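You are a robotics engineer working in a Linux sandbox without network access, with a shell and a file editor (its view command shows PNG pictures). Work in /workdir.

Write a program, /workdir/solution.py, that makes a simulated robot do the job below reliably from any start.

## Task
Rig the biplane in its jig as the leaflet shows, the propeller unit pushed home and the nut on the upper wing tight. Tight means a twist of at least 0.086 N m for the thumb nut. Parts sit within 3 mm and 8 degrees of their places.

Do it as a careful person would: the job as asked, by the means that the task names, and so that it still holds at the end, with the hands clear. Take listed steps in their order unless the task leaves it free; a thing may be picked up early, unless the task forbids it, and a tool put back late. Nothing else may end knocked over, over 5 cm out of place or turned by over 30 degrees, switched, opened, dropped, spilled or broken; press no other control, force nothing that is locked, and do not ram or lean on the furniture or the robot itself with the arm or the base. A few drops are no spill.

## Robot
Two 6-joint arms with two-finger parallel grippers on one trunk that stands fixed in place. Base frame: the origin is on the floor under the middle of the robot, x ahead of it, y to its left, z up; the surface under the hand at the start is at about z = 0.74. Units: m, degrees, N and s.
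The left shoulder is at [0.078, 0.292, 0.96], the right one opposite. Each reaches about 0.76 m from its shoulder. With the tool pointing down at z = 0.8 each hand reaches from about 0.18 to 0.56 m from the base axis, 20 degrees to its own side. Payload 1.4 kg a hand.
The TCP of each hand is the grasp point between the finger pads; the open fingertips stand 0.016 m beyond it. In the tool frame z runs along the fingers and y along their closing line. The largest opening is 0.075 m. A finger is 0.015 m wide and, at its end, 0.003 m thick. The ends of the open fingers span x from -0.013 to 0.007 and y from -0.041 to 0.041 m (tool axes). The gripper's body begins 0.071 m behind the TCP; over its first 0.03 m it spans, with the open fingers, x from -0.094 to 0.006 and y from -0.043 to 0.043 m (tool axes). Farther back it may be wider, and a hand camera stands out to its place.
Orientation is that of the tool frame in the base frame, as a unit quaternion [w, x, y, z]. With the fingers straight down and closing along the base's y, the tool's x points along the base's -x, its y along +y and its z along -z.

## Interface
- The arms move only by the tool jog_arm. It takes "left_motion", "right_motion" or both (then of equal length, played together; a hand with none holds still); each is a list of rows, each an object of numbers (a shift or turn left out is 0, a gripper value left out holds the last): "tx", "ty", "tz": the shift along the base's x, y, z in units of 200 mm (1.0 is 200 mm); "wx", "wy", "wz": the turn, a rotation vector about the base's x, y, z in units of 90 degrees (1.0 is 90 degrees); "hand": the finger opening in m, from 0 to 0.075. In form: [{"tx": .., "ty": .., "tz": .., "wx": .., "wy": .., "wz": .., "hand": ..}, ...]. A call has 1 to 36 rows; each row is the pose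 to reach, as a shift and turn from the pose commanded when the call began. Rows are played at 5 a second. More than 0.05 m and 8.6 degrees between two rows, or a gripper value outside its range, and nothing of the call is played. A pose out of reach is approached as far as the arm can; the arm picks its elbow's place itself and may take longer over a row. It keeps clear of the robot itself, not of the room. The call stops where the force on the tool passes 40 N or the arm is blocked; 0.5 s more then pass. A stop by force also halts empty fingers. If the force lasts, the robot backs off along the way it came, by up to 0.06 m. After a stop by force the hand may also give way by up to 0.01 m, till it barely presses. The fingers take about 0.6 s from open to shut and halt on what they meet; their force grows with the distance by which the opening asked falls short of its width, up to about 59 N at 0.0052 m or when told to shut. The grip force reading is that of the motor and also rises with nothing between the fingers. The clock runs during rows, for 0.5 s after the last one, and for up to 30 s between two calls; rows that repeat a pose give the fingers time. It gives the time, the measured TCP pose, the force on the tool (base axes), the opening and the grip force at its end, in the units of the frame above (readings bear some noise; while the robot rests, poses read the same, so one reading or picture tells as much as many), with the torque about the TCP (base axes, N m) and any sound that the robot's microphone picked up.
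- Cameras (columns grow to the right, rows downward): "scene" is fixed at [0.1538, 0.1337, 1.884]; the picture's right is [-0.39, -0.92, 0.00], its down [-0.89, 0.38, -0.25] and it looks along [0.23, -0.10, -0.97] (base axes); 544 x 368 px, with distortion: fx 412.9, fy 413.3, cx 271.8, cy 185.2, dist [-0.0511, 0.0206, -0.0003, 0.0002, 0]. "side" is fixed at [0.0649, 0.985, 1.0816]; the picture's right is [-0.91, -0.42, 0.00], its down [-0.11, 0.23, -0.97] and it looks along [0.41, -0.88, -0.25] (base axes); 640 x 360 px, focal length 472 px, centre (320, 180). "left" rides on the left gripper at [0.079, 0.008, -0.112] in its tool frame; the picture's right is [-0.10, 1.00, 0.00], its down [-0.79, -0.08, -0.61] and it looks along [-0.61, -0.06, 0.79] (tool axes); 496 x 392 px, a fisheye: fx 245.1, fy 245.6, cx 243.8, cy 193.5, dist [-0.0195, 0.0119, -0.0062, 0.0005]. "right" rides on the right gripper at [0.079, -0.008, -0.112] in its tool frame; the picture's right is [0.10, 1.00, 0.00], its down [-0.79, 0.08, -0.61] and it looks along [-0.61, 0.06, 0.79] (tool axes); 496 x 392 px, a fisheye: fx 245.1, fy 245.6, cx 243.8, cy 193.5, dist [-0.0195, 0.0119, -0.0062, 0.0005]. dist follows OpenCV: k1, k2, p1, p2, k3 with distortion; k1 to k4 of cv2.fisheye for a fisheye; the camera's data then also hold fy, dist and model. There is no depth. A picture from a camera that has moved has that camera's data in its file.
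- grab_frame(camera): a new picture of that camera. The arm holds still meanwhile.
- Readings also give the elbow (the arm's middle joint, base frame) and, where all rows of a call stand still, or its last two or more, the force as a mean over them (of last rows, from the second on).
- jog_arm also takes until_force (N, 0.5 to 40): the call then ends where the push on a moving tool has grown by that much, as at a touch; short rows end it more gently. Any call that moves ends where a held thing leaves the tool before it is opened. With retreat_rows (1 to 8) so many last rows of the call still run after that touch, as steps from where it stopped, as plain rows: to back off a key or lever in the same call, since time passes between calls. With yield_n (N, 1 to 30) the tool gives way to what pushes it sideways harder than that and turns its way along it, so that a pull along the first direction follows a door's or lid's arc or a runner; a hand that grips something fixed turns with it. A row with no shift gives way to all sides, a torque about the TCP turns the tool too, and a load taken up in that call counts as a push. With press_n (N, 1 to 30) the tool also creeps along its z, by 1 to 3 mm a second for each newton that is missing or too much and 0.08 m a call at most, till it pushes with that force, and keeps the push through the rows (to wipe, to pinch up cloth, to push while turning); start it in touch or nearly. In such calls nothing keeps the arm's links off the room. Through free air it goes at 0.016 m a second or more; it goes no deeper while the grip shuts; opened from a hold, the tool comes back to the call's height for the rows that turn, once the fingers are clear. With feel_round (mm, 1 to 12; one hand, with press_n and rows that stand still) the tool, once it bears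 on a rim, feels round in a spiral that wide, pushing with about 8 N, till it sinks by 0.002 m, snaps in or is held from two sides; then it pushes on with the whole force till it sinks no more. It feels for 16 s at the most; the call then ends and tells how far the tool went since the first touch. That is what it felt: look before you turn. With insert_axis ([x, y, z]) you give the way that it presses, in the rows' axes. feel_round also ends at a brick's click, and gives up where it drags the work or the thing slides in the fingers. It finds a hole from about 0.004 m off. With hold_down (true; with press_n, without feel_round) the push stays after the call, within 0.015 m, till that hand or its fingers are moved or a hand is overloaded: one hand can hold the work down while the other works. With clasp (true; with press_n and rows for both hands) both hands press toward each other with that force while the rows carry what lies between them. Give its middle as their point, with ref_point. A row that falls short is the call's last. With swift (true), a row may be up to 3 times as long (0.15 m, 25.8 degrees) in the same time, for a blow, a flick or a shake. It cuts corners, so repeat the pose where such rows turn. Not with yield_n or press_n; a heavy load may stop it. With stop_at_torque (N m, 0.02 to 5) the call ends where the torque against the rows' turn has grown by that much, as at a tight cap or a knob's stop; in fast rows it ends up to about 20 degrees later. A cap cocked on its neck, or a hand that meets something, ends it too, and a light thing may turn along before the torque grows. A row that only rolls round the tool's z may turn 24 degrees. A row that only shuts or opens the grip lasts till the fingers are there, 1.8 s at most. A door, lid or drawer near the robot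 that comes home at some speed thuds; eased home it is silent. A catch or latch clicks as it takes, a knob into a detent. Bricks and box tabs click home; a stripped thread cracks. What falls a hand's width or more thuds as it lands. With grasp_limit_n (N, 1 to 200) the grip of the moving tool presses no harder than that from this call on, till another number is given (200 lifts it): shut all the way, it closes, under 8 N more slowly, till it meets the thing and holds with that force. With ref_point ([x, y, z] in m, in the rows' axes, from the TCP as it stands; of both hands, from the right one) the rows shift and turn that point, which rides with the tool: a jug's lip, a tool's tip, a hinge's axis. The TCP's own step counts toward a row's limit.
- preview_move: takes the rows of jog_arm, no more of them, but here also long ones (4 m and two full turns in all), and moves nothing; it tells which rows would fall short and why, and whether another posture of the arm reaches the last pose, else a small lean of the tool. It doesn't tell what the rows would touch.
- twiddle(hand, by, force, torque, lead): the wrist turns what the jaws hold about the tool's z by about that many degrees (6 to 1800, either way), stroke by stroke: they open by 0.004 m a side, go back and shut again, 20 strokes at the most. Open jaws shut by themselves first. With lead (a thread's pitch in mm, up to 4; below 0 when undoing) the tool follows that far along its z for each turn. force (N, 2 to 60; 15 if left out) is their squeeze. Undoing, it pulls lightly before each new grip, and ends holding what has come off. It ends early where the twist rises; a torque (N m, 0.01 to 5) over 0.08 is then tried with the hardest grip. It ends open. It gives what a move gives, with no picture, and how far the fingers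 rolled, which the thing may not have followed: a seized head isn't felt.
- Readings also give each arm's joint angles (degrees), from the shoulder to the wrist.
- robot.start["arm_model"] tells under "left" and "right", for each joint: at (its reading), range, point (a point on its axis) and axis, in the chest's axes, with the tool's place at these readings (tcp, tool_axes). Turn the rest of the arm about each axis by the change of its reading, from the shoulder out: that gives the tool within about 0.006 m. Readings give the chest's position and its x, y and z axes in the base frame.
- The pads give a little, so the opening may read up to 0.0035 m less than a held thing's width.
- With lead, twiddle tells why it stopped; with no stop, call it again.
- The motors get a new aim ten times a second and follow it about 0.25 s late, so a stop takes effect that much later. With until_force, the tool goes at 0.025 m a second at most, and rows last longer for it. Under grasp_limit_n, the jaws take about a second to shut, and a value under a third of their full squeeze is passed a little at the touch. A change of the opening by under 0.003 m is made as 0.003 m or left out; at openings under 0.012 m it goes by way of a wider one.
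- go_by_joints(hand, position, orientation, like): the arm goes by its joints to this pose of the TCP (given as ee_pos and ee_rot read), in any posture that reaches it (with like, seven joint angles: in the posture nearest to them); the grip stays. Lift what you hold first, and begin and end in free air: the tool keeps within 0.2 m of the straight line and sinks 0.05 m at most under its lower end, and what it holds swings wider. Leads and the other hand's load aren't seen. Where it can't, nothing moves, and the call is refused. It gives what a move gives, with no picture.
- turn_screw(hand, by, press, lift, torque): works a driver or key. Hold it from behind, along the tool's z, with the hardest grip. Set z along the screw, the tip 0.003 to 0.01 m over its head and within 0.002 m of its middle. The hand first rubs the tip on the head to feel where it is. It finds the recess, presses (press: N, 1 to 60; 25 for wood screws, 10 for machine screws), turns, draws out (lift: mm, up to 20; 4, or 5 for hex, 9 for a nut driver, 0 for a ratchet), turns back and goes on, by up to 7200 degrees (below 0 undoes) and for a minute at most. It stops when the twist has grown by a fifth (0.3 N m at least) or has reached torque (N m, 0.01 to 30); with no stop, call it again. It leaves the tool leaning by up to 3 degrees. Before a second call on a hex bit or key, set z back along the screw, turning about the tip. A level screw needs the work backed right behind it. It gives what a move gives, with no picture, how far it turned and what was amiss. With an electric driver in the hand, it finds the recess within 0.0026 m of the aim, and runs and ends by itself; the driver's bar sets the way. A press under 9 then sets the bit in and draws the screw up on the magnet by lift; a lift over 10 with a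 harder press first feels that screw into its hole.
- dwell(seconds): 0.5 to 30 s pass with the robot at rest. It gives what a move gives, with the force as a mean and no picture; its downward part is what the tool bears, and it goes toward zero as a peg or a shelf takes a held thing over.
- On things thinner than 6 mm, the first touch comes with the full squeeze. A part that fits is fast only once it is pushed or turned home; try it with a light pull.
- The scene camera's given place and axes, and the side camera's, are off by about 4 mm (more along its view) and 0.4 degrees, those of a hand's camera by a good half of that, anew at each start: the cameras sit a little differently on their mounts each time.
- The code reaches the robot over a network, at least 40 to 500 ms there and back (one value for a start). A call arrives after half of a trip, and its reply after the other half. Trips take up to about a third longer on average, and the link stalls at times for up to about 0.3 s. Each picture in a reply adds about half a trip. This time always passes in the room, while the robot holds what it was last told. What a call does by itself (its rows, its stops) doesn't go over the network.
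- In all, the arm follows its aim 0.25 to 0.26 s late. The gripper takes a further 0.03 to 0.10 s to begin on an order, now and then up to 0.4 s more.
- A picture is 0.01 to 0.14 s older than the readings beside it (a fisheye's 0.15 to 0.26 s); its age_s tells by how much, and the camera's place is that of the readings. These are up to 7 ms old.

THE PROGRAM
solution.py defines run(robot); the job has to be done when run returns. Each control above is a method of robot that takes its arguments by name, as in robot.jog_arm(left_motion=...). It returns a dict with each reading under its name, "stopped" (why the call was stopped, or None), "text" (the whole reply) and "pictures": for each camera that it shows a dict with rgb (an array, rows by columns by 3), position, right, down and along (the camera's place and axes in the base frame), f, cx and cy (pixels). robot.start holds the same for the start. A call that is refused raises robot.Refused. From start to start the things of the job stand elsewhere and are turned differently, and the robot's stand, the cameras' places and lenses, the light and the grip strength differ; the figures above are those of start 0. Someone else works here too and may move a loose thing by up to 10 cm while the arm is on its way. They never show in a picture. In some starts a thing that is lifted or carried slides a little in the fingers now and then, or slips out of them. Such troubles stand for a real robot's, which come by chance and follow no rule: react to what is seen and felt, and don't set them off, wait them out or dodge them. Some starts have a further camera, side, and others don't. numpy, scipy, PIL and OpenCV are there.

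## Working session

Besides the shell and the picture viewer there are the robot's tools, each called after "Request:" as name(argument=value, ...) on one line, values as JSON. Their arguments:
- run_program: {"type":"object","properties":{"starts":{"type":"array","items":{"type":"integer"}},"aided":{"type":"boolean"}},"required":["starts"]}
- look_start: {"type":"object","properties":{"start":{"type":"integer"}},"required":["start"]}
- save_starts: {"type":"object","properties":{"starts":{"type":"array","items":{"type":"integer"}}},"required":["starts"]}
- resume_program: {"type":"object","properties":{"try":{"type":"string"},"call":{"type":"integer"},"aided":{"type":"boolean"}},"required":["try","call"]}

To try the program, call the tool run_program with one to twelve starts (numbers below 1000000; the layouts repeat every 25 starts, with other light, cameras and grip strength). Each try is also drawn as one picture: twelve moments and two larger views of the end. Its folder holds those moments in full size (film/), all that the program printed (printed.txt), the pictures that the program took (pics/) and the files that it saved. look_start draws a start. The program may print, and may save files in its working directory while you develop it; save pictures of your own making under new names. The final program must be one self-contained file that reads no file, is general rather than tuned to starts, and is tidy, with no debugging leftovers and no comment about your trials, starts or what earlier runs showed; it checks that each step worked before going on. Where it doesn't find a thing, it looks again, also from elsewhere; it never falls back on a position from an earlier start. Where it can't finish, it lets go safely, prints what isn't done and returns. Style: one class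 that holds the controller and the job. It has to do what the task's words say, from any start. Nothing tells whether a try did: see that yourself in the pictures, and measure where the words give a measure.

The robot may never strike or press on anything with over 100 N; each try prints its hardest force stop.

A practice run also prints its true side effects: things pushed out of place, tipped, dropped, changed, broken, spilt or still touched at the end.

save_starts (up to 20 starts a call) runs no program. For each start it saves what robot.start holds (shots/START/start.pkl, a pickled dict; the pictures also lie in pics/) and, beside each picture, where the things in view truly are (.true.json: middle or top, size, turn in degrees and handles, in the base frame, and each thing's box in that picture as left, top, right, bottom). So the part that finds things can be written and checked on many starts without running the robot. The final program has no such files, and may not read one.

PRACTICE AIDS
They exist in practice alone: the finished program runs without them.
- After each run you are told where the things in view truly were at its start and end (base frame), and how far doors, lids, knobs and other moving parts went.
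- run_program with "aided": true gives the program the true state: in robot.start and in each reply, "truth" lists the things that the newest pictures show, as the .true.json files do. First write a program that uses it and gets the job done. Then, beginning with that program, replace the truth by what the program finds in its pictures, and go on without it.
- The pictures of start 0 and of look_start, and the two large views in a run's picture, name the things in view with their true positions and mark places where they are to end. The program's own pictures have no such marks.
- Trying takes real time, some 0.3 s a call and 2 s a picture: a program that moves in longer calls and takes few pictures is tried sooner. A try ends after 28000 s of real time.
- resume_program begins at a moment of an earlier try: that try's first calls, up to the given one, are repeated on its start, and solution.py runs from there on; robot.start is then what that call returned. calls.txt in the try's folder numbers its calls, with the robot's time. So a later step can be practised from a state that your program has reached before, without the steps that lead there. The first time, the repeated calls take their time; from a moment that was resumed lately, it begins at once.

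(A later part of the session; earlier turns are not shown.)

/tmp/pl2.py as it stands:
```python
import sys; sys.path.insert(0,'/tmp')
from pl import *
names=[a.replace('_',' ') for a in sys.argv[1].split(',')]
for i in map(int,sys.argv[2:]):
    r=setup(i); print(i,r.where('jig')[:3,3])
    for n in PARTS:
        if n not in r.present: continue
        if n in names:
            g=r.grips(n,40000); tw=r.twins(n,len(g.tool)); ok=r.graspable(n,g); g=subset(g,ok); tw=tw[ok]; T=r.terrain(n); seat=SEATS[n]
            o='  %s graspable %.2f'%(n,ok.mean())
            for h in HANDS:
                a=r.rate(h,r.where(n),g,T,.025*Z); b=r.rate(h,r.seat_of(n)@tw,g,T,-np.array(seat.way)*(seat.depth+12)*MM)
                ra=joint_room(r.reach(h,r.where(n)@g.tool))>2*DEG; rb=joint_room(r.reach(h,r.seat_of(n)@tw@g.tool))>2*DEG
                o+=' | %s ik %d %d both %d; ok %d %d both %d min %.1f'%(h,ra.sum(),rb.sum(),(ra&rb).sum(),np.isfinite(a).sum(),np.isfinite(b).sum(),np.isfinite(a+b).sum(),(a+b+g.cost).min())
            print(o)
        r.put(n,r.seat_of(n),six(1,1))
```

```bash
cd /workdir; cat src/e_sense.py
```

```text
class Rigger:
    """The controller of both arms and the job."""

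    def __init__(self, robot):
        self.robot, self.rng = robot, np.random.default_rng(0)
        self.nodes, self.state, self.covariance = {}, np.zeros(0), np.zeros((0, 0))
        self.shapes = {name: build(entry[0]()) for name, entry in FIXTURES.items()}
        self.shapes.update({name: build(part.model(), 5) for name, part in PARTS.items()})
        self.pieces = [Bag(link=link, jaw=jaw, shape=build(solids, spacing)) for link, jaw, spacing, solids in robot_pieces()]
        self.present, self.fitted, self.unsure, self.arms = [], [], set(), {}
        self.surveyed = self.tight = False
        start = robot.start
        self.lenses = {camera: lens_of(start["pictures"][camera]) for camera in HANDS + ("scene",)}
        self.add_node("scene", None, camera_pose(start["pictures"]["scene"]), six((5, 5, 10), 0.5))
        for hand in HANDS:
            shoulder = np.add(start["chest position"], start["arm_model"][hand]["point"][0] * (X + Y))
            self.add_node(hand + " base", None, pose(shoulder), six(12, 1))
            errors = self.add_states(np.r_[np.array([1, 1.5, 1.5, 3, 3, 3, 0.01, 0.05, 0.1, 0.3, 0.4, 0.4]) * DEG, DRIFT])
            self.state[errors][6:12] = np.array([0, 0.05, 0.1, 0.6, 0.7, 0.5]) * DEG
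            self.arms[hand] = Bag(base=pose(shoulder), errors=errors, q=None, command=None, width=OPEN, opening=OPEN, load=None,
                                  grip=None, friction=FRICTION.copy(), pulses=np.array([PULSE, PULSE]), offset=np.zeros(3))
            mount = inverse(self.read_pose(start, hand)) @ camera_pose(start["pictures"][hand])
            self.add_node(hand, hand + " tool", mount, six(1.8, 0.22))
        self.note(start)
        for name in self.shapes:
            self.add_node(name, None, pose(), six(1, 1))

    # ---- what is believed

    def add_states(self, sigmas):
        span = slice(len(self.state), len(self.state) + len(sigmas))
        self.state = np.r_[self.state, 0 * sigmas]
        self.covariance = np.pad(self.covariance, (0, len(sigmas)))
        self.covariance[span, span] = np.diag(sigmas**2)
        return span

    def learn(self, before, rows, misses, weights):
        """A step of the filter's iterated update.  Gives the covariance that it would leave."""
        weighted = rows.T * weights
        learnt = np.linalg.solve(np.eye(len(before)) + self.covariance @ weighted @ rows, self.covariance)
        self.state = before + learnt @ weighted @ (misses + rows @ (self.state - before))
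        return (learnt + learnt.T) / 2

    def add_node(self, name, parent, anchor, sigmas):
        self.nodes[name] = Bag(parent=parent, anchor=anchor, span=self.add_states(sigmas))

    def put(self, name, place, sigmas, parent=None):
        """Starts anew with the belief that a thing is at a pose, lying still or riding with a parent."""
        node = self.nodes[name]
        node.parent, node.anchor = parent, place if parent is None else inverse(self.where(parent)) @ place
        self.state[node.span], self.covariance[node.span], self.covariance[:, node.span] = 0, 0, 0
        self.loosen(name, sigmas)
        if name not in self.present:
            self.present.append(name)

    def loosen(self, name, sigmas):
        """Allows for a thing having shifted and turned about its middle, or about the pads that hold it."""
        node = self.nodes[name]
        middle = node.anchor[:3, :3] @ self.shapes[name].middle if name in self.shapes else np.zeros(3)
        root = lever(node.anchor[:3, 3] - PAD if name in self.held() else -middle) * sigmas
        self.covariance[node.span, node.span] += root @ root.T

    def forget(self, name):
        if name in self.present:
            self.present.remove(name)

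    def held(self):
        return [arm.load for arm in self.arms.values()]

    def riders(self, *names):
        """Some things and all that is fitted on them."""
        on_top = [other for other in self.fitted if self.nodes[other].parent in names]
        return list(names) + (self.riders(*on_top) if on_top else [])

    def flex(self, hand, q):
        """How far the links truly are from the motors' angles."""
        offset, sag, drift = self.state[self.arms[hand].errors].reshape(3, 6)
        return offset + drift + sag * weight_torques(links(np.eye(4), q + offset))

    def frames(self, hand, q=None):
        q = self.arms[hand].q if q is None else q
        return links(self.where(hand + " base"), q + self.flex(hand, q))

    def reach(self, hand, tools):
        """The motors' angles that truly bring the tool to poses."""
        q = joints_for(self.where(hand + " base"), tools)
        return q - self.flex(hand, q - self.state[self.arms[hand].errors][:6])

    def where(self, name):
        if name.endswith(" tool"):
            return self.frames(name.split()[0])[6]
        node = self.nodes[name]
        own = shifted(node.anchor, self.state[node.span])
        return own if node.parent is None else self.where(node.parent) @ own

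    def slopes(self, name):
        """How a thing shifts and turns about the origin with the filter's state."""
        if name is None:
            return np.zeros((6, len(self.state)))
        if name.endswith(" tool"):
            hand = name.split()[0]
            frames, out = self.frames(hand), self.slopes(hand + " base")
            twists = screws(frames)
            out[:, self.arms[hand].errors] = np.hstack([twists, twists * weight_torques(frames), twists])
            return out
        node = self.nodes[name]
        out, axes = self.slopes(node.parent), np.eye(3) if node.parent is None else self.where(node.parent)[:3, :3]
        out[:, node.span] = lever(-self.where(name)[:3, 3]) @ np.kron(np.eye(2), axes)
        return out

    def middle(self, name):
        return apply(self.where(name), self.shapes[name].middle)

    def doubt(self, name, reference="jig", covariance=None):
        """By how much a thing or a tool may be off from where it is believed to be beside another."""
        point, radius = (self.middle(name), self.shapes[name].radius) if name in self.shapes else (self.where(name)[:3, 3], 0.03)
        slopes = np.r_[1, 1, 1, [0.6 * radius] * 3][:, None] * (lever(point) @ (self.slopes(name) - self.slopes(reference)))
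        return np.sqrt(np.trace(slopes @ (self.covariance if covariance is None else covariance) @ slopes.T))

    @staticmethod
    def read_pose(reply, hand):
        return pose(reply[hand + "_ee_pos"], Rotation.from_quat(np.roll(reply[hand + "_ee_rot"], -1)).as_rotvec())

    def note(self, reply):
        """Takes in the readings of a reply."""
        for hand, arm in self.arms.items():
            q = (np.delete(reply[hand + "_joint angles"], 2) - [0, 0, 90, 0, 90, 0]) * JOINT_SIGNS[hand] * DEG
            frames, weights = links(arm.base, q), 1 / six(0.1, 0.05)
            system = np.vstack([weights[:, None] * (lever(frames[6, :3, 3]) @ screws(frames)), np.eye(6) / (0.035 * DEG)])
            misses = np.r_[weights * difference(self.read_pose(reply, hand), frames[6]), np.zeros(6)]
            self.assume(hand, q + np.linalg.lstsq(system, misses, rcond=None)[0])
            arm.width, (arm.bias, arm.band) = reply[hand + "_gripper_width"], self.friction(hand, arm.q)

    def friction(self, hand, q):
        """The middles and half widths of the joints' dead bands at postures."""
        torques = np.abs(weight_torques(links(np.eye(4), q)))
        return [own + growth * torques for own, growth in zip(self.arms[hand].friction, LOAD_FRICTION)]

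    def assume(self, hand, q):
        """Has the arm at these angles; what was learnt about its last posture fades with the way."""
        arm = self.arms[hand]
        way = 0 if arm.q is None else norm(q - arm.q)
        arm.q, drift = q, slice(arm.errors.stop - 6, arm.errors.stop)
        kept = np.exp(-way / 0.8 - 0.1 * min(way / (0.1 * DEG), 1)**2)
        self.state[drift] *= kept
        self.covariance[drift] *= kept
        self.covariance[:, drift] *= kept
        self.covariance[drift, drift] += np.diag(DRIFT**2) * (1 - kept**2)
        self.loosen(hand + " base", six(0.3, 0) * np.sqrt(way))

    def jolt(self, hand, size):
        """Allows for an arm having given way."""
        drift = slice(self.arms[hand].errors.stop - 6, self.arms[hand].errors.stop)
        self.covariance[drift, drift] += np.diag(size * DRIFT)**2

    # ---- seeing

    def arm_bodies(self, hand):
        frames, half = self.frames(hand), self.arms[hand].width / 2
        return [(piece.shape, frames[piece.link] @ pose(piece.jaw * half * Y)) for piece in self.pieces]

    def bodies(self):
        """The shapes and poses of all that is known, and which of them have no colours to rely on."""
        bodies = [(self.shapes[name], self.where(name)) for name in self.present] + self.arm_bodies("left") + self.arm_bodies("right")
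        return bodies, [i for i in range(len(bodies)) if i >= len(self.present) or self.present[i] == "leaflet"]

    def edges_of(self, camera, names, spacing):
        bodies, vague = self.bodies()
        wanted, arms = [self.present.index(name) for name in names], range(len(self.present), len(bodies))
        return outline(bodies, wanted, self.lenses[camera], self.where(camera), spacing, arms, [i for i in vague if i not in wanted])

    def edge_rows(self, camera, edges):
        """The edge points' pixels as now believed, and how they move along their normals with the state."""
        groups = [(edges.body == i, self.present[i]) for i in np.unique(edges.body)]
        points = np.zeros_like(edges.point)
        for k, name in groups:
            points[k] = apply(self.where(name), edges.point[k])
        pixels, slopes = edge_slopes(self.lenses[camera], self.where(camera), points, edges.normal)
        rows, eye = np.zeros((len(points), len(self.state))), self.slopes(camera)
        for k, name in groups:
            rows[k] = slopes[k] @ (self.slopes(name) - eye)
        return pixels, slopes, rows

    def edge_noise(self, camera, edges, sigma=0.5):
        return (sigma**2 + (0.3 * MM * self.lenses[camera].focal[0] / edges.depth)**2) / edges.weight

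    def shoot(self, camera):
        """Takes a picture; again, with new readings, if the arm has crept on since the last ones."""
        arm = self.arms.get(camera)
        for _ in range(3):
            picture = self.robot.grab_frame(camera=camera)["pictures"][camera]
            if not arm:
                break
            before, offset = arm.q, (links(arm.base, arm.q)[6] @ self.nodes[camera].anchor)[:3, 3] - picture["position"]
            if norm(offset - arm.offset) < 1.5 * MM:
                break
            self.note(self.robot.dwell(seconds=0.5))
            if norm(arm.q - before) < 0.2 * DEG:
                arm.offset = offset
                break
        return Bag(camera=camera, lens=self.lenses[camera], image=picture["rgb"].astype(np.float32), tint=np.zeros(3), seen={})

    def render(self, shot, stride, name=None):
        """Pixels on a grid, all over the picture or round one thing, and what they are believed to show."""
        low, high = np.zeros(2), shot.lens.size
        if name:
            corners = project(shot.lens, apply(inverse(self.where(shot.camera)) @ self.where(name), self.shapes[name].corners))
            low, high = np.clip([corners.min(0), corners.max(0) + 1], 0, high)
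            stride = max(stride, int(np.sqrt(np.prod(high - low) / 3000)))
        pixels = np.stack(np.meshgrid(*(np.arange(int(a), int(b), stride) for a, b in zip(low, high))), -1)
        bodies, vague = self.bodies()
        hit = cast(bodies, self.where(shot.camera), rays_of(shot.lens, pixels.reshape(-1, 2)))
        hit.pixel, hit.grid, hit.area = pixels.reshape(-1, 2), pixels.shape[:2], stride**2
        hit.vague = np.isin(hit.body, vague) | ~in_picture(shot.lens, hit.pixel)
        hit.seen = tone(shot.image[hit.pixel[:, 1], hit.pixel[:, 0]]) - shot.tint
        return hit

    def balance(self, shot):
        """Finds the picture's brightness and colour cast."""
        hit = self.render(shot, 11)
        usable = (hit.body >= 0) & ~hit.vague
        if usable.sum() > 10:
            shot.tint = shot.tint + np.median(hit.seen[usable] - tone(hit.colour[usable]), 0)

    def fit(self, shot, names, least=0.3):
        """Fits things' edges to a picture and, if they fit well enough, learns from it.  Gives how well."""
        camera, before, covariance = shot.camera, self.state.copy(), self.covariance
        scale = 1
        for _ in range(3):
            edges = self.edges_of(camera, names, 9)
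            if len(edges.depth) < 6:
                break
            _, slopes, _ = self.edge_rows(camera, edges)
            relative = self.slopes(names[0]) - self.slopes(camera)
            loose = relative @ covariance @ relative.T
            spread = scale * np.sqrt(np.mean(((slopes @ loose) * slopes).sum(1)))
            if spread < 0.8:
                break
            step = best_step(match(shot.image, edges, int(min(3 * spread + 3, 48)), shot.tint), slopes, scale**2 * loose, self.rng)
            self.state = self.state + covariance @ relative.T @ np.linalg.solve(loose + 1e-12 * np.eye(6), step)
            if spread < 4:
                break
            scale *= 0.3
        for reach, sigmas in ((5, (2, 1.4, 1)), (3, (1, 0.7, 0.6))):
            edges = self.edges_of(camera, names, 5)
            if len(edges.depth) < 6:
                self.state = before
                return None
            match(shot.image, edges, reach, shot.tint)
            for sigma in sigmas:
                pixels, _, rows = self.edge_rows(camera, edges)
                miss, sure = choose(edges, ((pixels - edges.pixel) * edges.normal).sum(1), sigma)
                learnt = self.learn(before, rows, miss, sure / self.edge_noise(camera, edges, sigma))
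        counts = np.minimum(edges.contrast / 0.4, 1) * edges.weight
        for i in np.unique(edges.body):
            k = edges.body == i
            shot.seen[self.present[i]] = Bag(count=counts[k].sum(), fit=counts[k] @ sure[k] / (counts[k].sum() + 1e-9))
        quality = counts @ sure / (counts.sum() + 1)
        if quality >= least:
            self.covariance = learnt
        else:
            self.state = before
        return quality

    def find_fingers(self, shot):
        """Learns how a hand's camera sits from where it sees the rims of the fingers."""
        hand, before = shot.camera, self.state.copy()
        rims = np.array(FINGER_RIMS) * MM + self.arms[hand].width / 2 * Y
        rims = np.concatenate([rims, rims[:, ::-1] * [1, -1, 1]])
        points = apply(self.where(hand + " tool"), np.linspace(rims[:, :-1], rims[:, 1:], 9).reshape(9, -1, 3))
        middles = (points[1:] + points[:-1]).reshape(-1, 3) / 2
        sides = np.tile([tone(np.array(PAINTS["robot"])), [np.nan] * 3], (len(middles), 1, 1))
        for reach, sigma in ((9, 3), (6, 2), (4, 1.2), (3, 0.8)):
            ways = np.diff(project(shot.lens, apply(inverse(self.where(hand)), points)), axis=0).reshape(-1, 2)
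            normals = unit(ways)[:, ::-1] * [-1, 1]
            pixels, slopes = edge_slopes(shot.lens, self.where(hand), middles, normals)
            edges = match(shot.image, Bag(pixel=pixels, normal=normals, length=8 * norm(ways), sides=sides), reach, shot.tint)
            miss, sure = choose(edges, np.zeros(len(pixels)), sigma)
            learnt = self.learn(before, slopes @ (self.slopes(hand + " tool") - self.slopes(hand)), miss, sure / sigma**2)
        self.covariance = learnt

    def look(self, camera):
        """Takes a picture and learns from all the things that it shows."""
        shot = self.shoot(camera)
        self.balance(shot)
        parts = [name for name in self.present if name in PARTS]
        for name in parts:
            self.loosen(name, six(0.04, 0.03))
        doubts = {name: self.doubt(name) for name in self.present if name != "jig"}
        steady = ["jig"] + [name for name in doubts if doubts[name] < 1.5 * MM and name not in self.held() + ["leaflet"]]
        shot.quality = self.fit(shot, steady, 0.35)
        if shot.quality is not None and shot.quality < 0.35 and camera in HANDS:
            self.jolt(camera, 3)
            shot.quality = self.fit(shot, steady)
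        self.balance(shot)
        for name in sorted(doubts, key=lambda name: name in PARTS):
            if name not in steady:
                self.fit(shot, [name], 0.4)
        for name in parts:
            if name in shot.seen and shot.seen[name].count > 8:
                if shot.seen[name].fit < 0.35 or name in self.held():
                    self.refit(shot, name)
                if name in self.fitted and name != "nut" and not self.is_home(name, 0.5 * MM):
                    self.reseat(shot, name)
        self.unsure |= {name for name in parts if name in shot.seen and shot.seen[name].count > 12 and shot.seen[name].fit < 0.2}
        return shot

    def refit(self, shot, name):
        """Tries whether a part fits a picture clearly better if it is taken to have moved."""
        covariance, seen = self.covariance.copy(), shot.seen[name]
        least = max(1.25 * seen.fit, 0.55 if name in self.fitted and name not in PLANE else 0.38)
        sigmas = six((0.7, 0.3, 0.7), (1, 2, 1)) if name in self.held() else six(0.7, 1.5)
        for size in (1, 4.5)[:1 + (seen.fit < 0.35)]:
            self.loosen(name, size * sigmas)
            if (self.fit(shot, [name], least) or 0) >= least:
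                return
        self.covariance, shot.seen[name] = covariance, seen

    def reseat(self, shot, name):
        """Takes a part to be in its seat if that fits a picture as well as the present belief."""
        state, covariance, node, seen = self.state.copy(), self.covariance.copy(), Bag(**vars(self.nodes[name])), shot.seen[name]
        self.put(name, self.seat_of(name), six(0.4, 0.8), SEATS[name].on)
        if self.fit(shot, [name], 0) is None or shot.seen[name].fit < max(0.95 * seen.fit, 0.3):
            self.state, self.covariance, self.nodes[name], shot.seen[name] = state, covariance, node, seen
        log("reseat", name, "%.2f %.2f" % (seen.fit, shot.seen[name].fit), self.gaps(name).ravel() / MM)

    @staticmethod
    def sees(shot, name):
        """Whether a picture bears out that a thing is where it is believed to be."""
        return name in shot.seen and shot.seen[name].count > 5 and shot.seen[name].fit > 0.3

    def belie(self, shots, name):
        """Whether pictures that ought to show a thing do not."""
        return sum(shot.seen[name].count for shot in shots if name in shot.seen) > 20 and not any(self.sees(shot, name) for shot in shots)

    def evidence(self, shot, name):
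        """For each of a part's paints, how much better each pixel fits it than what lies behind; and that scene."""
        self.forget(name)
        behind = self.render(shot, 2)
        expected = tone(behind.colour).reshape(behind.grid + (3,))
        seen = tone(cv2.blur(shot.image, (2, 2), anchor=(0, 0))[::2, ::2]) - shot.tint
        usual = np.nan_to_num([mismatch(seen, np.roll(expected, (i, j), (0, 1))) for i, j in ((0, 0), (1, 0), (-1, 0), (0, 1), (0, -1))], nan=3).min(0)
        usable = ~behind.vague.reshape(behind.grid)
        return {paint: np.clip(np.minimum(usual, 6) - np.minimum(mismatch(seen, tone(0.9 * np.array(PAINTS[paint]))), 6), -4, 4) * usable
                for paint in set(self.shapes[name].paints)}, behind

    def search(self, shot, name, near=None):
        """Looks for a loose part in a picture, anywhere on the bench or near a point, in all the ways that it can lie.
        Gives whether it was found."""
        shape, part, eye = self.shapes[name], PARTS[name], self.where(shot.camera)
        believed = [self.where(name)] if self.sees(shot, name) else []
        evidence, behind = self.evidence(shot, name)
        spots = apply(eye, rays_of(shot.lens, behind.pixel + 0.5) * behind.depth[:, None])
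        odds = np.maximum(cv2.blur(evidence[part.paint], (2, 2)).ravel() - 0.8, 0)**2
        odds *= (norm(np.maximum(np.abs(spots - self.middle("bench")) - np.ptp(self.shapes["bench"].corners, axis=0) / 2, 0)) < 0.12)
        if near is not None:
            odds *= norm(spots - near) < shape.radius + 0.06
        if odds.sum() < 4 and not believed:
            return False
        terrain, some = self.terrain(), self.rng.permutation(len(shape.skin))[:120]
        points, paints = shape.skin[some], shape.skin_paints[some]

        def rest(places):
            world = apply(places, points)
            places[:, 2, 3] += (np.maximum(height_at(terrain, world), TABLE) - world[..., 2]).max(1)
            return places

        def merit(places):
            pixels = np.rint(project(shot.lens, apply(inverse(eye) @ places, points)) / 2 - 0.25).astype(int)
            u, v = np.clip(pixels, 0, np.array(behind.grid[::-1]) - 1).transpose(2, 0, 1)
            return sum(evidence[paint][v[:, paints == paint], u[:, paints == paint]].sum(1) for paint in set(paints))

        choices = [self.try_pose(shot, name, place, evidence, 2) for place in believed]
        for up, tilt in itertools.product(part.ups, (0, 5)) if odds.sum() >= 4 else ():
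            n = 2500
            places = turned(Z, self.rng.uniform(0, 2 * np.pi, n)) @ upright(up)
            spot, anchor = spots[self.rng.choice(len(odds), n, p=odds / odds.sum())], self.rng.choice(points[paints == part.paint], n)
            ray = eye[:3, 3] - spot
            for _ in range(2):
                held = (places @ np.c_[anchor, np.ones(n)][..., None])[:, :3, 0]
                lift = np.clip(held[:, 2] - spot[:, 2], 0, 0.08) / ray[:, 2]
                places[:, :3, 3] += spot + lift[:, None] * ray - held
                places = rest(places)
            for size in (1, 0.6, 0.35, 0.2):
                elite = places[np.argsort(-merit(places))[:30]]
                steps = self.rng.normal(size=(360, 6)) * six((5, 5, 0), (tilt, tilt, 12)) * size
                centred = shifted(np.repeat(elite, 12, 0) @ pose(shape.middle), steps) @ pose(-shape.middle)
                places = np.concatenate([elite, rest(centred)])
            choices.append(self.try_pose(shot, name, places[merit(places).argmax()], evidence, 1 + 0.6 * tilt))
        best = max(choices, key=lambda choice: choice.merit)
        self.forget(name)
        if best.merit > 0:
            self.put(name, best.place, six(1, 2))
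            self.covariance[self.nodes[name].span, self.nodes[name].span] += best.covariance
        return best.merit > 0

    def try_pose(self, shot, name, place, evidence, tilt):
        """Fits a part from a guessed pose, leaving the beliefs about all else as they are, and rates it.
        Upright poses count for more, and so do those that are given less leave to tilt."""
        span, coarse = self.nodes[name].span, max(1, norm(place[:3, 3] - self.where(shot.camera)[:3, 3]) / 0.5)
        self.put(name, place, six((3 * coarse, 3 * coarse, 0.4 * tilt), (tilt, tilt, 6)))
        state, covariance = self.state.copy(), self.covariance.copy()
        quality = self.fit(shot, [name], 0) or 0
        hit = self.render(shot, 1, name)
        own = (hit.body == self.present.index(name)) & in_picture(shot.lens, hit.pixel)
        paints, (u, v) = np.array(self.shapes[name].paints)[hit.face[own]], hit.pixel[own].T // 2
        total = sum(evidence[paint][v[paints == paint], u[paints == paint]].sum() for paint in set(paints))
        odds = (1 if place[2, 2] > 0.8 else 0.8) * (1 - 0.04 * tilt)
        choice = Bag(place=self.where(name), covariance=self.covariance[span, span], merit=(total - 0.4 * own.sum()) * hit.area * quality * odds)
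        self.state, self.covariance = state, covariance
        return choice
```

```bash
cd /workdir; cat src/z_dev.py; cat lib/dbg.py | head -80; cat tools/lg.sh; ls runs | tail -14
```

```text
# ======================================================= development harness
import os, pickle, time, traceback, json
np.set_printoptions(precision=2, suppress=True, linewidth=200)
SHORT = {"lower wing": "LW", "upper wing": "UW", "left strut": "LS", "right strut": "RS"}
KEEP_OUT = ("robot", "shapes", "pieces")


def log(*a):
    with open("log.txt", "a") as f:
        print("[%d]" % Spy.calls, *a, file=f)


def ypr(m):
    return Rotation.from_matrix(m[:3, :3]).as_euler("ZYX", degrees=True)


def mmdeg(v):
    return np.r_[v[:3] / MM, v[3:] / DEG]


class Spy:
    calls = 0

    def __init__(s, robot):
        s._r, s.start, s.Refused, s.last = robot, robot.start, robot.Refused, robot.start

    def __getattr__(s, k):
        f = getattr(s._r, k)

        def call(**kw):
            Spy.calls += 1
            try:
                reply = f(**kw)
            except s.Refused as e:
                log("REFUSED", k, str(e)[:300])
                raise
            if k != "grab_frame":
                s.last = reply
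            if "sound" in reply["text"].lower() or "heard" in reply["text"].lower():
                log("SOUND", [line for line in reply["text"].split("\n") if "sound" in line.lower() or "heard" in line.lower()])
            if reply.get("stopped") or "out of reach" in reply["text"]:
                log("STOP", k, reply["stopped"] or "out of reach")
            with open("replies.pkl", "ab") as g:
                pickle.dump((Spy.calls, k, kw, {a: b for a, b in reply.items() if a != "pictures"}), g)
            return reply
        return call


class Dev(Rigger):
    def memory(self):
        return {k: v for k, v in vars(self).items() if k not in KEEP_OUT}

    def snap(self, shot):
        os.makedirs("snaps", exist_ok=True)
        light = Bag(**{**vars(shot), "image": shot.image.astype(np.uint8)})
        memory = {**self.memory(), "covariance": self.covariance.astype(np.float32)}
        pickle.dump((memory, light), open("snaps/%04d.pkl" % shot.call, "wb"))

    def shoot(self, camera):
        shot = super().shoot(camera)
        shot.call = Spy.calls
        self.snap(shot)
        return shot

    def look(self, camera, *a, **k):
        t = time.process_time()
        shot = super().look(camera, *a, **k)
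        self.snap(shot)
        log("look", camera, "q %.2f" % (shot.quality or 0), " ".join("%s %d/%.2f" % (SHORT.get(n, n[:3]), s.count, s.fit) for n, s in shot.seen.items() if s.count > 3 and (n in PARTS or n == "jig")))
        return shot

    def search(self, shot, name, *a, **k):
        found = super().search(shot, name, *a, **k)
        log("search", name, shot.camera, found, *((self.relative(name),) if found else ()))
        self.snap(shot)
        return found

    def settle(self, hand, goal, tolerance):
        c = Spy.calls
        done = super().settle(hand, goal, tolerance)
        log("settle", hand, done, mmdeg(difference(goal, self.where(hand + " tool"))), "in %d" % (Spy.calls - c))
        return done

    def travel(self, hand, goal, *a):
        t = time.process_time()
        done = super().travel(hand, goal, *a)
        if not done or time.process_time() - t > 3:
            log("travel", hand, done, goal / DEG, "%.1fs" % (time.process_time() - t))
        return done

    def nudge(self, hand, step):
        q = self.arms[hand].q
        super().nudge(hand, step)
        log("      nudge", step / DEG, "got", (self.arms[hand].q - q) / DEG)

    def refit(self, shot, name):
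        before, place = shot.seen[name].fit, self.where(name)
        super().refit(shot, name)
        if shot.seen[name].fit != before:
            log("refit", name, "%.2f -> %.2f" % (before, shot.seen[name].fit), mmdeg(difference(self.where(name), place)))

    def show(self, name, tag=""):
        log("   ", tag, "gaps", (self.gaps(name) / MM).ravel(), "rot", rotvec(inverse(self.seat_of(name)) @ self.where(name)) / DEG, "doubt %.2f" % (self.doubt(name, SEATS[name].on) / MM))

    def plan(self, name, *a, **k):
        t = time.process_time()
        p = super().plan(name, *a, **k)
        if p is None:
            log("plan", name, "NONE")
        else:
            log("plan", name, HANDS[p.hand], "spot" * p.spot, "%.1f" % p.total, "lean %.0f %.0f" % tuple(np.degrees(np.arccos(-(m @ p.tool)[2, 2])) for m in (p.start, p.end)),
                "at", p.centre / MM, "%.1fs" % (time.process_time() - t))
        return p

    def take(self, name, carry):
        done = super().take(name, carry)
        hand = HANDS[carry.hand]
        log("take", name, done, "width %.1f" % (self.arms[hand].width / MM), "force", self.robot.last[hand + "_finger_force"],
            "off plan", mmdeg(difference(self.where(name) @ carry.twin @ carry.tool, self.where(hand + " tool"))))
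        return done

    def inspect(self, name):
        found = super().inspect(name)
        log("inspect", name, found, *((self.relative(name), "doubt %.1f" % (self.doubt(name) / MM)) if found else ()))
        return found

    def put_down(self, hand):
        name = self.arms[hand].load
        done = super().put_down(hand)
        log("put_down", name, done, self.relative(name))
        return done

    def set_aside(self, hand):
        log("set_aside", self.arms[hand].load)
        return super().set_aside(hand)

    def relative(self, name, reference="jig"):
        m = inverse(self.where(reference)) @ self.where(name)
        return np.r_[m[:3, 3] / MM, ypr(m)]

    def checkpoint(self, label):
        os.makedirs("marks", exist_ok=True)
        pickle.dump(self.memory(), open("marks/%04d.pkl" % Spy.calls, "wb"))
        log("MARK", label, "clock", self.robot.last.get("clock"), "cpu %.0f" % time.process_time(), time.strftime("%H:%M:%S"))


def make(robot, cls):
    robot = Spy(robot)
    if os.path.exists("/workdir/resume.txt"):
        folder, call = open("/workdir/resume.txt").read().split()
        Spy.calls = int(call)
        robot.start = pickle.load(open("/workdir/runs/%s/start.pkl" % folder, "rb"))
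        pickle.dump(robot.start, open("start.pkl", "wb"))
        r = cls(robot)
        vars(r).update(pickle.load(open("/workdir/runs/%s/marks/%04d.pkl" % (folder, int(call)), "rb")))
        return r, True
    pickle.dump(robot.start, open("start.pkl", "wb"))
    return cls(robot), False


def single_thread():
    import ctypes
    cv2.setNumThreads(1)
        lib = ctypes.CDLL(path)
        for name in ("openblas_set_num_threads", "openblas_set_num_threads64_", "scipy_openblas_set_num_threads64_", "scipy_openblas_set_num_threads"):
            if hasattr(lib, name):
                getattr(lib, name)(1)


def run(robot):
    single_thread()
    r, resumed = make(robot, globals().get("Trial", Dev))
    try:
        r.work() if not hasattr(r, "trial") else r.trial(resumed)
    except Exception:
        log(traceback.format_exc())
        print(traceback.format_exc()[-100:])
    r.checkpoint("end")
import sys,pickle,time,glob; sys.path.insert(0,'/workdir/lib'); sys.path.insert(0,'/workdir/tools')
from core import *
np.set_printoptions(precision=2,suppress=True,linewidth=170)
def tile(ims,cols):
    H=max(i.shape[0] for i in ims); W=max(i.shape[1] for i in ims)
    ims=[cv2.copyMakeBorder(i,0,H-i.shape[0]+2,0,W-i.shape[1]+2,0) for i in ims]
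    while len(ims)%cols: ims.append(np.zeros_like(ims[0]))
    return np.vstack([np.hstack(ims[r:r+cols]) for r in range(0,len(ims),cols)])
def draw(r,shot,scale=1.5,box=None,names=None,gamma=.8,text='',dots=True):
    im=shot.image[...,::-1]; x0,y0,x1,y1=box or (0,0,im.shape[1],im.shape[0])
    im=cv2.copyMakeBorder(im,400,400,400,400,0)[y0+400:y1+400,x0+400:x1+400]
    im=np.clip((np.maximum(im,0)/max(np.percentile(im,99.5),1))**gamma*255,0,255).astype(np.uint8); im=cv2.resize(im,None,fx=scale,fy=scale,interpolation=cv2.INTER_CUBIC)
    if dots:
        e=r.edges_of(shot.camera,names or r.present,max(1,5/scale))
        for u in (e.pixel-[x0,y0]+.5)*scale-.5:
            if 1<=u[0]<im.shape[1]-1 and 0<=u[1]<im.shape[0]-1: im[int(round(u[1])),int(round(u[0]))]=(255,255,0); im[int(round(u[1])),int(round(u[0]))-1]=(90,0,90)
    if shot.camera in HANDS: im=im[::-1,::-1].copy()
    cv2.putText(im,text,(3,14),0,0.5,(255,0,255),1); return im
def around(r,shot,point,half=.04,size=400,**kw):
    P=apply(inverse(r.where(shot.camera)),point); u=np.clip(np.round(project(shot.lens,P)).astype(int),-100,650); h=int(np.clip(half/norm(P)*shot.lens.focal[0],8,240))
    return draw(r,shot,size/(2*h),(u[0]-h,u[1]-h,u[0]+h,u[1]+h),**kw)
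class Still:
    def __init__(s,i): s.start=pickle.load(open(f'/workdir/shots/{i}/start.pkl','rb'))
    def grab_frame(s,camera): return s.start
def ypr(m):
    return Rotation.from_matrix(m[:3,:3]).as_euler('ZYX',degrees=True)

def load(run,call):
    """Rigger and shot of a snapshot"""
    run=glob.glob('/workdir/runs/%s*'%run)[0]
    if not hasattr(load,'r'): load.r=Rigger(Still(0))
    r=Rigger.__new__(Rigger); vars(r).update(vars(load.r))
    mem,shot=pickle.load(open(f'{run}/snaps/{int(call):04d}.pkl','rb')); vars(r).update(mem); r.covariance=r.covariance.astype(float); shot.image=shot.image.astype(np.float32)
    import os
    for n in filter(None,os.environ.get('RE','').replace('_',' ').split(',')):
        if n in r.present:
            for _ in range(2): r.loosen(n,six(1,1.5)); r.fit(shot,[n],0)
            if os.environ.get('SAY') and n in shot.seen: print(call,n,'%.0f %.2f'%(shot.seen[n].count,shot.seen[n].fit))
    return r,shot
def mark_of(run,call):
    run=glob.glob('/workdir/runs/%s*'%run)[0]
    r=Rigger(Still(0)); vars(r).update(pickle.load(open(f'{run}/marks/{int(call):04d}.pkl','rb'))); return r
def snaps(run): return sorted(int(f[-8:-4]) for f in glob.glob('/workdir/runs/%s*/snaps/*.pkl'%run))
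def replies(run):
    out=[]
    with open(glob.glob('/workdir/runs/%s*'%run)[0]+'/replies.pkl','rb') as f:
        while True:
            try: out.append(pickle.load(f))
            except EOFError: return out
def mmdeg(v): return np.r_[v[:3]/MM,v[3:]/DEG]
#!/bin/bash
# lg.sh run [from] [to] : log without looks and nudges
f=$(ls -d /workdir/runs/$1* | head -1)/log.txt
awk -v a=${2:-0} -v b=${3:-999999} '{ if (match($0,/^\[[0-9]+\]/)) n=substr($0,2,RLENGTH-2)+0; if (n>=a && n<=b) print }' $f | grep -v -e "${V:-look \|nudge\|swing lead}" | cut -c1-${W:-180}
042_start123
042_start124
043_start200
043_start201
043_start208
043_start209
043_start210
043_start212
043_start213
043_start215
043_start216
043_start217
043_start219
043_start220
```

```bash
cd /workdir; grep -H "TROUBLE" runs/043_start*/log.txt | sed 's#runs/043_start##; s#/log.txt##' | cut -c1-110; V='look \|nudge\|swing lead\|miss \|refit\|reseat' tools/lg.sh 043_start212 100 260 | head -70
```

```text
200:[327] TROUBLE the fin didn't go in
200:[572] TROUBLE the left strut didn't go in
200:[842] TROUBLE the left strut couldn't be gripped
200:[902] TROUBLE the fuselage wasn't found
200:[936] TROUBLE the fuselage wasn't found
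200:[975] TROUBLE the fuselage wasn't found
200:[1016] TROUBLE the fuselage wasn't found
200:[1054] TROUBLE the fuselage wasn't found
201:[469] TROUBLE there is no way to the seat of the pylon
201:[480] TROUBLE there is no way to the seat of the pylon
201:[641] TROUBLE the right strut can't be made out in the hand
201:[736] TROUBLE the lower wing couldn't be gripped
208:[488] TROUBLE there is no way to the seat of the pylon
208:[498] TROUBLE there is no way to the seat of the pylon
208:[691] TROUBLE the left strut didn't go in
208:[810] TROUBLE the lower wing couldn't be gripped
208:[891] TROUBLE the lower wing couldn't be gripped
208:[1000] TROUBLE the lower wing couldn't be gripped
208:[1091] TROUBLE the lower wing couldn't be gripped
208:[1183] TROUBLE the lower wing couldn't be gripped
209:[777] TROUBLE the upper wing isn't home
212:[227] TROUBLE there is no way to the seat of the tailplane
212:[237] TROUBLE there is no way to the seat of the tailplane
212:[276] TROUBLE the tailplane couldn't be gripped
212:[289] TROUBLE the tailplane couldn't be gripped
212:[299] TROUBLE the tailplane couldn't be gripped
212:[308] TROUBLE the tailplane couldn't be gripped
212:[319] TROUBLE the tailplane couldn't be gripped
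213:[210] TROUBLE there is no way to the seat of the tailplane
213:[399] TROUBLE the tailplane didn't go in
213:[646] TROUBLE the tailplane didn't go in
213:[652] TROUBLE there is no way to the seat of the tailplane
213:[711] TROUBLE there is no way to the seat of the tailplane
213:[720] TROUBLE there is no way to the seat of the tailplane
213:[757] TROUBLE there is no way to the seat of the tailplane
215:[295] TROUBLE the fin didn't go in
215:[344] TROUBLE the fin didn't go in
215:[366] TROUBLE the fin couldn't be gripped
215:[378] TROUBLE the fin couldn't be gripped
215:[390] TROUBLE the fin couldn't be gripped
215:[401] TROUBLE the fin couldn't be gripped
215:[413] TROUBLE the fin couldn't be gripped
216:[184] TROUBLE there is no way to the seat of the tailplane
216:[194] TROUBLE the tailplane slipped out of the fingers
216:[251] TROUBLE the tailplane wasn't found
216:[341] TROUBLE the tailplane wasn't found
216:[418] TROUBLE the tailplane wasn't found
216:[503] TROUBLE the tailplane wasn't found
216:[564] TROUBLE the tailplane wasn't found
219:[329] TROUBLE there is no way to the seat of the propeller
219:[642] TROUBLE there is no way to the seat of the nut
219:[650] TROUBLE there is no way to the seat of the nut
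219:[934] TROUBLE the fingers lost the nut
219:[953] TROUBLE the fingers lost the nut
[105]     swung gaps [-0.23  0.2   5.59 -0.6   0.2   6.55] rot [0.5  0.52 0.2 ] doubt 0.27
[109]     shaken gaps [ 0.28  0.61  0.4  -0.38  0.6   1.52] rot [0.58 0.47 0.35] doubt 0.27
[109] MARK entered lower wing clock 261.8 cpu 52 16:35:00
[112]     lowered gaps [ 0.3   0.08  0.25 -0.09  0.08  0.31] rot [0.03 0.12 0.2 ] doubt 0.26
[112] MARK inserted lower wing clock 264.9 cpu 52 16:35:05
[116]     confirm lower wing gaps [ 0.37 -0.15  0.2  -0.07 -0.15  0.15] rot [-0.03  0.02  0.23] doubt 0.51
[116] MARK fitted lower wing clock 269.7 cpu 53 16:35:10
[120] inspect fuselage True [-100.81 -255.38   29.37  -93.68   12.28    4.65] doubt 0.4
[120] plan fuselage right  0.2 lean 8 6 at [-5.83  0.   19.13] 1.6s
[126] settle right True [ 0.33  0.65  1.   -0.   -0.29  0.26] in 1
[129] settle right True [ 0.15  0.08  0.49 -0.42 -0.13  0.72] in 2
[133] take fuselage True width 25.4 force 28.3 off plan [-0.18  0.12  0.7  -0.13 -0.06  0.17]
[141] MARK ready fuselage clock 333.7 cpu 59 16:36:06
[166]     swung gaps [-0.64 -0.23  2.16 -0.5  -0.29  0.91] rot [ 0.02  0.83 -0.04] doubt 0.31
[166] MARK entered fuselage clock 356.7 cpu 65 16:36:49
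[169]     lowered gaps [-0.23 -0.06  0.17 -0.2  -0.12 -0.05] rot [ 0.28  0.15 -0.  ] doubt 0.31
[169] MARK inserted fuselage clock 359.9 cpu 65 16:36:55
[173]     confirm fuselage gaps [-0.12 -0.15  0.11 -0.09 -0.15 -0.17] rot [-0.21  0.19 -0.02] doubt 0.34
[173] MARK fitted fuselage clock 364.9 cpu 66 16:37:01
[176] inspect tailplane True [ 92.27 305.15  14.72   0.14   0.32   0.03] doubt 0.3
[176] plan tailplane left spot 8.7 lean 0 0 at [ 0.   -3.87  3.3 ] 4.6s
[180] settle left True [ 0.79  0.28  0.3  -0.06  0.09  0.07] in 1
[182] settle left True [ 0.2   0.29 -0.07 -0.09  0.22  0.03] in 1
[186] take tailplane True width 37.4 force 28.5 off plan [-0.58  0.19 -0.65  0.26  0.5  -0.05]
[189] settle left True [-0.16 -0.99  0.46 -0.27  0.14  0.13] in 1
[192] put_down tailplane True [-91.95 316.32  14.18   3.22  -0.18   0.38]
[195] search tailplane left True [-91.89 316.18  14.63   3.47   0.     0.1 ]
[195] inspect tailplane True [-91.78 316.28  14.48   3.61  -0.07   0.18] doubt 1.1
[195] plan tailplane right  4.4 lean 49 49 at [  0.5  -28.08   1.5 ] 2.5s
[204] settle right True [-0.54 -0.42 -1.15  0.28  0.68  0.42] in 2
[208] settle right True [ 0.36  0.39 -0.65  0.64  1.05 -0.21] in 3
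[212] take tailplane False width 53.8 force 0.2 off plan [  1.56  22.8  -19.96   0.82   0.84  -0.57]
[215] search tailplane left True [-80.02 331.15  16.21  -2.08   1.75   8.15]
[215] inspect tailplane True [-79.41 331.57  15.5   -2.03   1.21   8.25] doubt 1.4
[215] plan tailplane left  4.1 lean 26 35 at [ 0.5 32.   1.5] 2.7s
[220] settle left True [ 0.69  0.21  0.93 -0.18 -0.06  0.26] in 1
[223] settle left True [-0.12 -0.24  0.2  -0.27  0.32  0.84] in 2
[227] take tailplane True width 34.3 force 29.9 off plan [-2.06 -0.13 -0.4  -2.08  0.24  2.79]
[227] TROUBLE there is no way to the seat of the tailplane
[227] MARK trouble clock 503.9 cpu 83 16:38:56
[237]     confirm fuselage gaps [ 0.01 -0.49  0.11  0.04 -0.14 -0.17] rot [-0.07  0.18  0.22] doubt 0.39
[237]     confirm lower wing gaps [-0.35 -0.26  0.13 -0.32 -0.26  0.15] rot [ 0.02 -0.01 -0.01] doubt 0.34
[237] TROUBLE there is no way to the seat of the tailplane
[237] MARK trouble clock 546.0 cpu 87 16:39:33
[244]     confirm fuselage gaps [ 0.05 -0.35  0.01  0.07 -0.28 -0.18] rot [0.02 0.12 0.05] doubt 0.40
[244]     confirm lower wing gaps [-0.23 -0.26  0.01 -0.25 -0.26  0.11] rot [0.05 0.04 0.01] doubt 0.38
[244] set_aside tailplane
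[249] settle left True [-0.32 -0.23 -0.24 -0.01  0.17  0.06] in 1
[252] put_down tailplane True [-87.49 318.34  15.53  -0.36  -0.66   1.78]
[255] search tailplane left True [-86.38 319.16  14.59  -0.09  -0.1    0.25]
[255] inspect tailplane True [-86.25 319.22  14.5    0.02  -0.23   0.31] doubt 1.4
[257] inspect tailplane True [-87.46 318.59  15.02  -0.77   0.02   0.05] doubt 0.4
[257] plan tailplane right  4.1 lean 48 48 at [  0.5 -27.9   1.5] 2.5s
```

```bash
cd /workdir; cat tools/pl2.py; grep -n "def tailplane" -A14 src/b_models.py; grep -n "def rack" -A10 src/b_models.py; grep -n "def fuselage" -A26 src/b_models.py; grep -n "def robot_pieces" -A26 src/b_models.py; grep -n "JOINT_LOW\|JOINT_HIGH\|FINGERTIP\|STIFFNESS" src/[ab]*.py
```

```text
"""pl2.py part[,part] layouts... : plans for some parts only, the earlier ones taken as fitted"""
import sys; sys.path.insert(0,'/workdir/tools')
from pl import *
names=sys.argv[1].replace('_',' ').split(',')
for i in map(int,sys.argv[2:]):
    r=setup(i); t=time.time(); o=[]
    for n in PARTS:
        if n in names:
          for k in range(3):
            p=r.plan(n); o.append(show(r,n,p)+('' if p is None else ' y%.0f d%.0f'%(p.centre[1]/MM,apply(inverse(p.tool),p.centre)[2]/MM)))
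            if p is None or not p.spot: break
            drop(r,n,p)
        r.put(n,r.seat_of(n),six(1,1)); r.fitted.append(n)
    print(i,np.round(r.where('jig')[:2,3],3),'|'.join(o),'%.0fs'%(time.time()-t),flush=True)
116:def tailplane():
117-    top = 3
118-    return [prism(mirrored([(-19, 16.3), (-12.2, 46), (-2.2, 54), (11.8, 54), (19, 46)]), 0, top, "red"),
119-            mark(oblong(0, 0, 6.4, 1.6), top, "hole")] + [mark(oblong(k * 13, 0, 1.6, 1.6), top, "hole") for k in BOTH]
120-
121-
122-def fuselage():
123-    nose, kink, waist, boom, end, wide, slim, top, belly, deck, under = -57.9, -42.5, 38, 72.3, 135, 13, 7.7, 28, -4.9, 24.4, 10.2
124-    notch, lip, tail, axle, low, track = 26.2, 27.8, 116, -44, -23, 32
125-    sides = [[(nose, 0), (waist, 0), (waist, top), (kink, top), (nose, 25.9)],
126-             [(nose, 0), (nose, -3.2), (kink, belly), (-lip, belly), (-notch, -3), (-notch, 0)],
127-             [(notch, 0), (notch, -3), (lip, belly), (waist, belly), (waist, 0)]]
128-    solids = [prism(outline, -wide, wide, "blue", None, 1) for outline in sides]
129-    solids += [hull([(x, k * w, z) for x, w, *levels in ((waist, wide, belly, top), (boom, slim, under, deck)) for k in BOTH for z in levels], "blue"),
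130-               box(boom, end, -slim, slim, under, deck, "blue"),
68:def rack():
69-    x0, x1, plate = -32.8, 201.3, 4.9
70-    return [box(x0, x1, -69.8, 69.8, 0, plate, "grey")] + [box(x0, x1, k * 32, k * 40, plate, 14.7, "grey") for k in BOTH]
71-
72-
73-def stand():
74-    plate, x0, x1, wide, top = 4.7, -26.8, -18.8, 22, 43.6
75-    solids = [box(-90.8, 79.1, -46, 46, 0, plate, "grey"), box(x0, x1, -wide, wide, plate, top, "grey"),
76-              box(54.1, 60, -16, 16, plate, 58.4, "grey")]
77-    for k in BOTH:
78-        solids += [box(x0, x1, k * 13.9, k * wide, top, 50.6, "grey"), mark(ring(-10.9, k * 32.1, 3.2, 8), plate, "steel")]
122:def fuselage():
123-    nose, kink, waist, boom, end, wide, slim, top, belly, deck, under = -57.9, -42.5, 38, 72.3, 135, 13, 7.7, 28, -4.9, 24.4, 10.2
124-    notch, lip, tail, axle, low, track = 26.2, 27.8, 116, -44, -23, 32
125-    sides = [[(nose, 0), (waist, 0), (waist, top), (kink, top), (nose, 25.9)],
126-             [(nose, 0), (nose, -3.2), (kink, belly), (-lip, belly), (-notch, -3), (-notch, 0)],
127-             [(notch, 0), (notch, -3), (lip, belly), (waist, belly), (waist, 0)]]
128-    solids = [prism(outline, -wide, wide, "blue", None, 1) for outline in sides]
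129-    solids += [hull([(x, k * w, z) for x, w, *levels in ((waist, wide, belly, top), (boom, slim, under, deck)) for k in BOTH for z in levels], "blue"),
130-               box(boom, end, -slim, slim, under, deck, "blue"),
131-               rod(-13, 0, 1.9, top, 62.8, "steel"),
132-               hull([(x, y, z) for r, z in ((2.1, top), (2.1, 54.3), (0.7, 56.8)) for x, y in ring(5, 0, r, 8)], "birch"),
133-               mark(ring(29, 0, 7.5, 14), top, "grey"), mark(oblong(tail, 0, 6.4, 1.7), deck, "hole"),
134-               mark(oblong(0, 13, 7.2, 6.5), nose, "hole", 0),
135-               prism([(116.5, under), (123.5, under), (132.7, -1.2), (128.5, -1.2)], -1.5, 1.5, "walnut", None, 1)]
136-    for k in BOTH:
137-        solids += [rod(tail + k * 13, 0, 1.5, deck, 28.4, "birch", n=6), mark(oblong(-9.3, 12, 46.5, 2.1), k * wide, "cream", 1),
138-                   rod(axle, low, 14, k * (track - 2), k * (track + 2), "black", 1, 14),
139-                   mark(ring(axle, low, 8.3, 12), k * (track + 2.3), "cream", 1),
140-                   prism([(k * 6.5, belly), (k * 13, belly), (k * (track - 2), low + 0.5), (k * (track - 2), low - 5)], axle - 4, axle + 4, "walnut", None, 0)]
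141-    return solids
142-
143-
144-def strut():
145-    tab, wide, waist, foot, lower, upper, head = 8, 11.2, 6, 11, 24.2, 41, 53.9
146-    pieces = [[(6, 0), (tab, 2), (tab, foot)], [(wide, foot), (wide, 15.3), (waist, lower)], [(waist, lower), (waist, upper)],
147-              [(waist, upper), (wide, 50.5), (wide, head)], [(tab, head), (tab, 57.4), (6.3, 59.6)]]
148-    return [prism([(k * w, z) for w, z in piece for k in BOTH], -1.5, 1.5, "walnut", "burnt", 1) for piece in pieces]
191:def robot_pieces():
192-    """Each piece of an arm: its link (6 is the tool), its jaw, the spacing of its skin, its solids."""
193-    pieces = []
194-    for k in BOTH:
195-        pieces += [(6, k, 2.5, [finger(k, (7, 0, 3, 16), (-6, 0, 3, 16), (7, 0, 5.8, 0), (-18.5, 0, 5, 0))]),
196-                   (6, k, 6, [finger(k, (7, 0, 5.8, 0), (-18.5, 0, 5, 0), (7, 0, 14.5, -28), (-48, 2, 11, -28))]),
197-                   (6, k, 14, [finger(k, (8, 0, 14.5, -28), (-48, 2, 11, -28), (8, 6, 27, -56), (-94, 6, 22, -42), (-94, 6, 33, -66), (0, 6, 30, -66))])]
198-    camera = prism([(88, -105), (70, -119), (84, -137), (102, -123)], -19, 19, "robot", None, 1)
199-    return pieces + [(6, 0, 14, [box(-94, 7, -43, 43, -95, -57, "robot")]), (6, 0, 7, [camera]),
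200-                     (6, 0, 12, [box(-15, 80, -10, 10, -133, -118, "robot")]), (6, 0, 24, [rod(-44, 0, 33, -195, -95, "robot")]),
201-                     (3, 0, 30, [box(-35, 105, -38, 38, -35, 75, "robot")]),
202-                     (2, 0, 40, [prism([(-35, -35), (-35, 35), (50, 95), (245, 95), (245, 25), (40, -35)], -40, 40, "robot", None, 1)]),
203-                     (1, 0, 50, [box(-38, 38, -48, 48, 60, 295, "robot")])]
204-
205-
206-def skin_of(corners, spacing):
207-    """Points all over a convex solid."""
208-    points = []
209-    for triangle in corners[ConvexHull(corners).simplices]:
210-        n = int(2 * norm(triangle - np.roll(triangle, 1, 0)).max() / spacing) + 1
211-        i, j = np.triu_indices(n + 1)
212-        points.append(np.c_[i, j - i, n - j] / n @ triangle)
213-    points = np.vstack(points)
214-    order = np.argsort(-norm(points - corners.mean(0)))
215-    tree, taken, kept = cKDTree(points), np.zeros(len(points), bool), []
216-    for i in order:
217-        if not taken[i]:
src/a_geometry.py:124:JOINT_LOW = np.array([-110, -70, -57, -85, -78, -115]) * DEG
src/a_geometry.py:125:JOINT_HIGH = np.array([110, 110, 78, 85, 78, 115]) * DEG
src/a_geometry.py:127:STIFFNESS = np.array([80, 80, 80, 10, 10, 10.0])
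src/a_geometry.py:186:    return np.minimum(q - JOINT_LOW, JOINT_HIGH - q).min(-1)
src/b_models.py:186:FINGERTIP = np.array([(x, y, 16) for x in (-6, 7) for y in (-3, 3)]) * MM
```

```bash
cd /workdir; export OMP_NUM_THREADS=1 OPENBLAS_NUM_THREADS=1; (python3 tools/pl2.py tailplane 0 1 2 3 4 5 6 7 8 9 10 11 12 > /tmp/a.txt 2>&1 & python3 tools/pl2.py tailplane 13 14 15 16 17 18 19 20 21 22 23 24 > /tmp/b.txt 2>&1; wait); cat /tmp/a.txt /tmp/b.txt | cut -c1-200
```

```text
0 [0.47 0.12] tai l>SPOT 8 L14 y2 d10|tai l 4 L8 y25 d10 8s
1 [0.41 0.01] tai l 6 L30 y14 d12 3s
2 [ 0.47 -0.09] tai l>SPOT 7 L2 y4 d8|tai r 4 L46 y27 d8 8s
3 [0.47 0.12] tai l>SPOT 7 L5 y9 d9|tai l 4 L13 y28 d9 8s
4 [ 0.41 -0.09] tai l 7 L47 y13 d13 3s
5 [0.41 0.12] tai l 6 L13 y14 d12 3s
6 [0.47 0.01] tai l>SPOT 7 L1 y9 d8|tai l 5 L24 y28 d10 8s
7 [ 0.41 -0.09] tai l 7 L49 y14 d13 3s
8 [0.47 0.01] tai l>SPOT 8 L7 y2 d9|tai l 5 L23 y28 d9 8s
9 [ 0.47 -0.04] tai l>SPOT 8 L10 y-11 d10|tai r 5 L39 y-27 d10 8s
10 [0.41 0.07] tai l 6 L21 y13 d13 3s
11 [0.41 0.01] tai l 6 L31 y14 d13 2s
12 [ 0.47 -0.04] tai l>SPOT 9 L10 y8 d10|tai r 6 L50 y30 d9 7s
13 [0.47 0.01] tai l>SPOT 9 L13 y-1 d8|tai l 6 L25 y28 d9 8s
14 [ 0.47 -0.04] tai l>SPOT 8 L5 y2 d11|tai r 5 L54 y-16 d12 8s
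15 [0.47 0.07] tai l>SPOT 8 L5 y6 d9|tai l 5 L21 y28 d10 7s
16 [ 0.52 -0.04] tai l>SPOT 14 L6 y-1 d11|tai r 10 L58 y-32 d8 11s
17 [0.47 0.01] tai l>SPOT 10 L9 y6 d10|tai l 7 L18 y22 d9 8s
18 [0.41 0.12] tai l 6 L1 y8 d12 2s
19 [0.41 0.07] tai l 6 L23 y14 d13 3s
20 [ 0.47 -0.09] tai l>SPOT 8 L1 y-2 d8|tai r 5 L53 y-16 d12 7s
21 [ 0.47 -0.09] tai l>SPOT 7 L8 y4 d10|tai r 4 L44 y27 d8 7s
22 [ 0.47 -0.04] tai l>SPOT 8 L24 y-1 d8|tai r 4 L43 y-28 d8 7s
23 [ 0.47 -0.09] tai l>SPOT 8 L5 y-1 d8|tai r 4 L46 y25 d7 8s
24 [0.47 0.12] tai l>SPOT 8 L5 y7 d8|tai l 4 L11 y25 d10 8s
```

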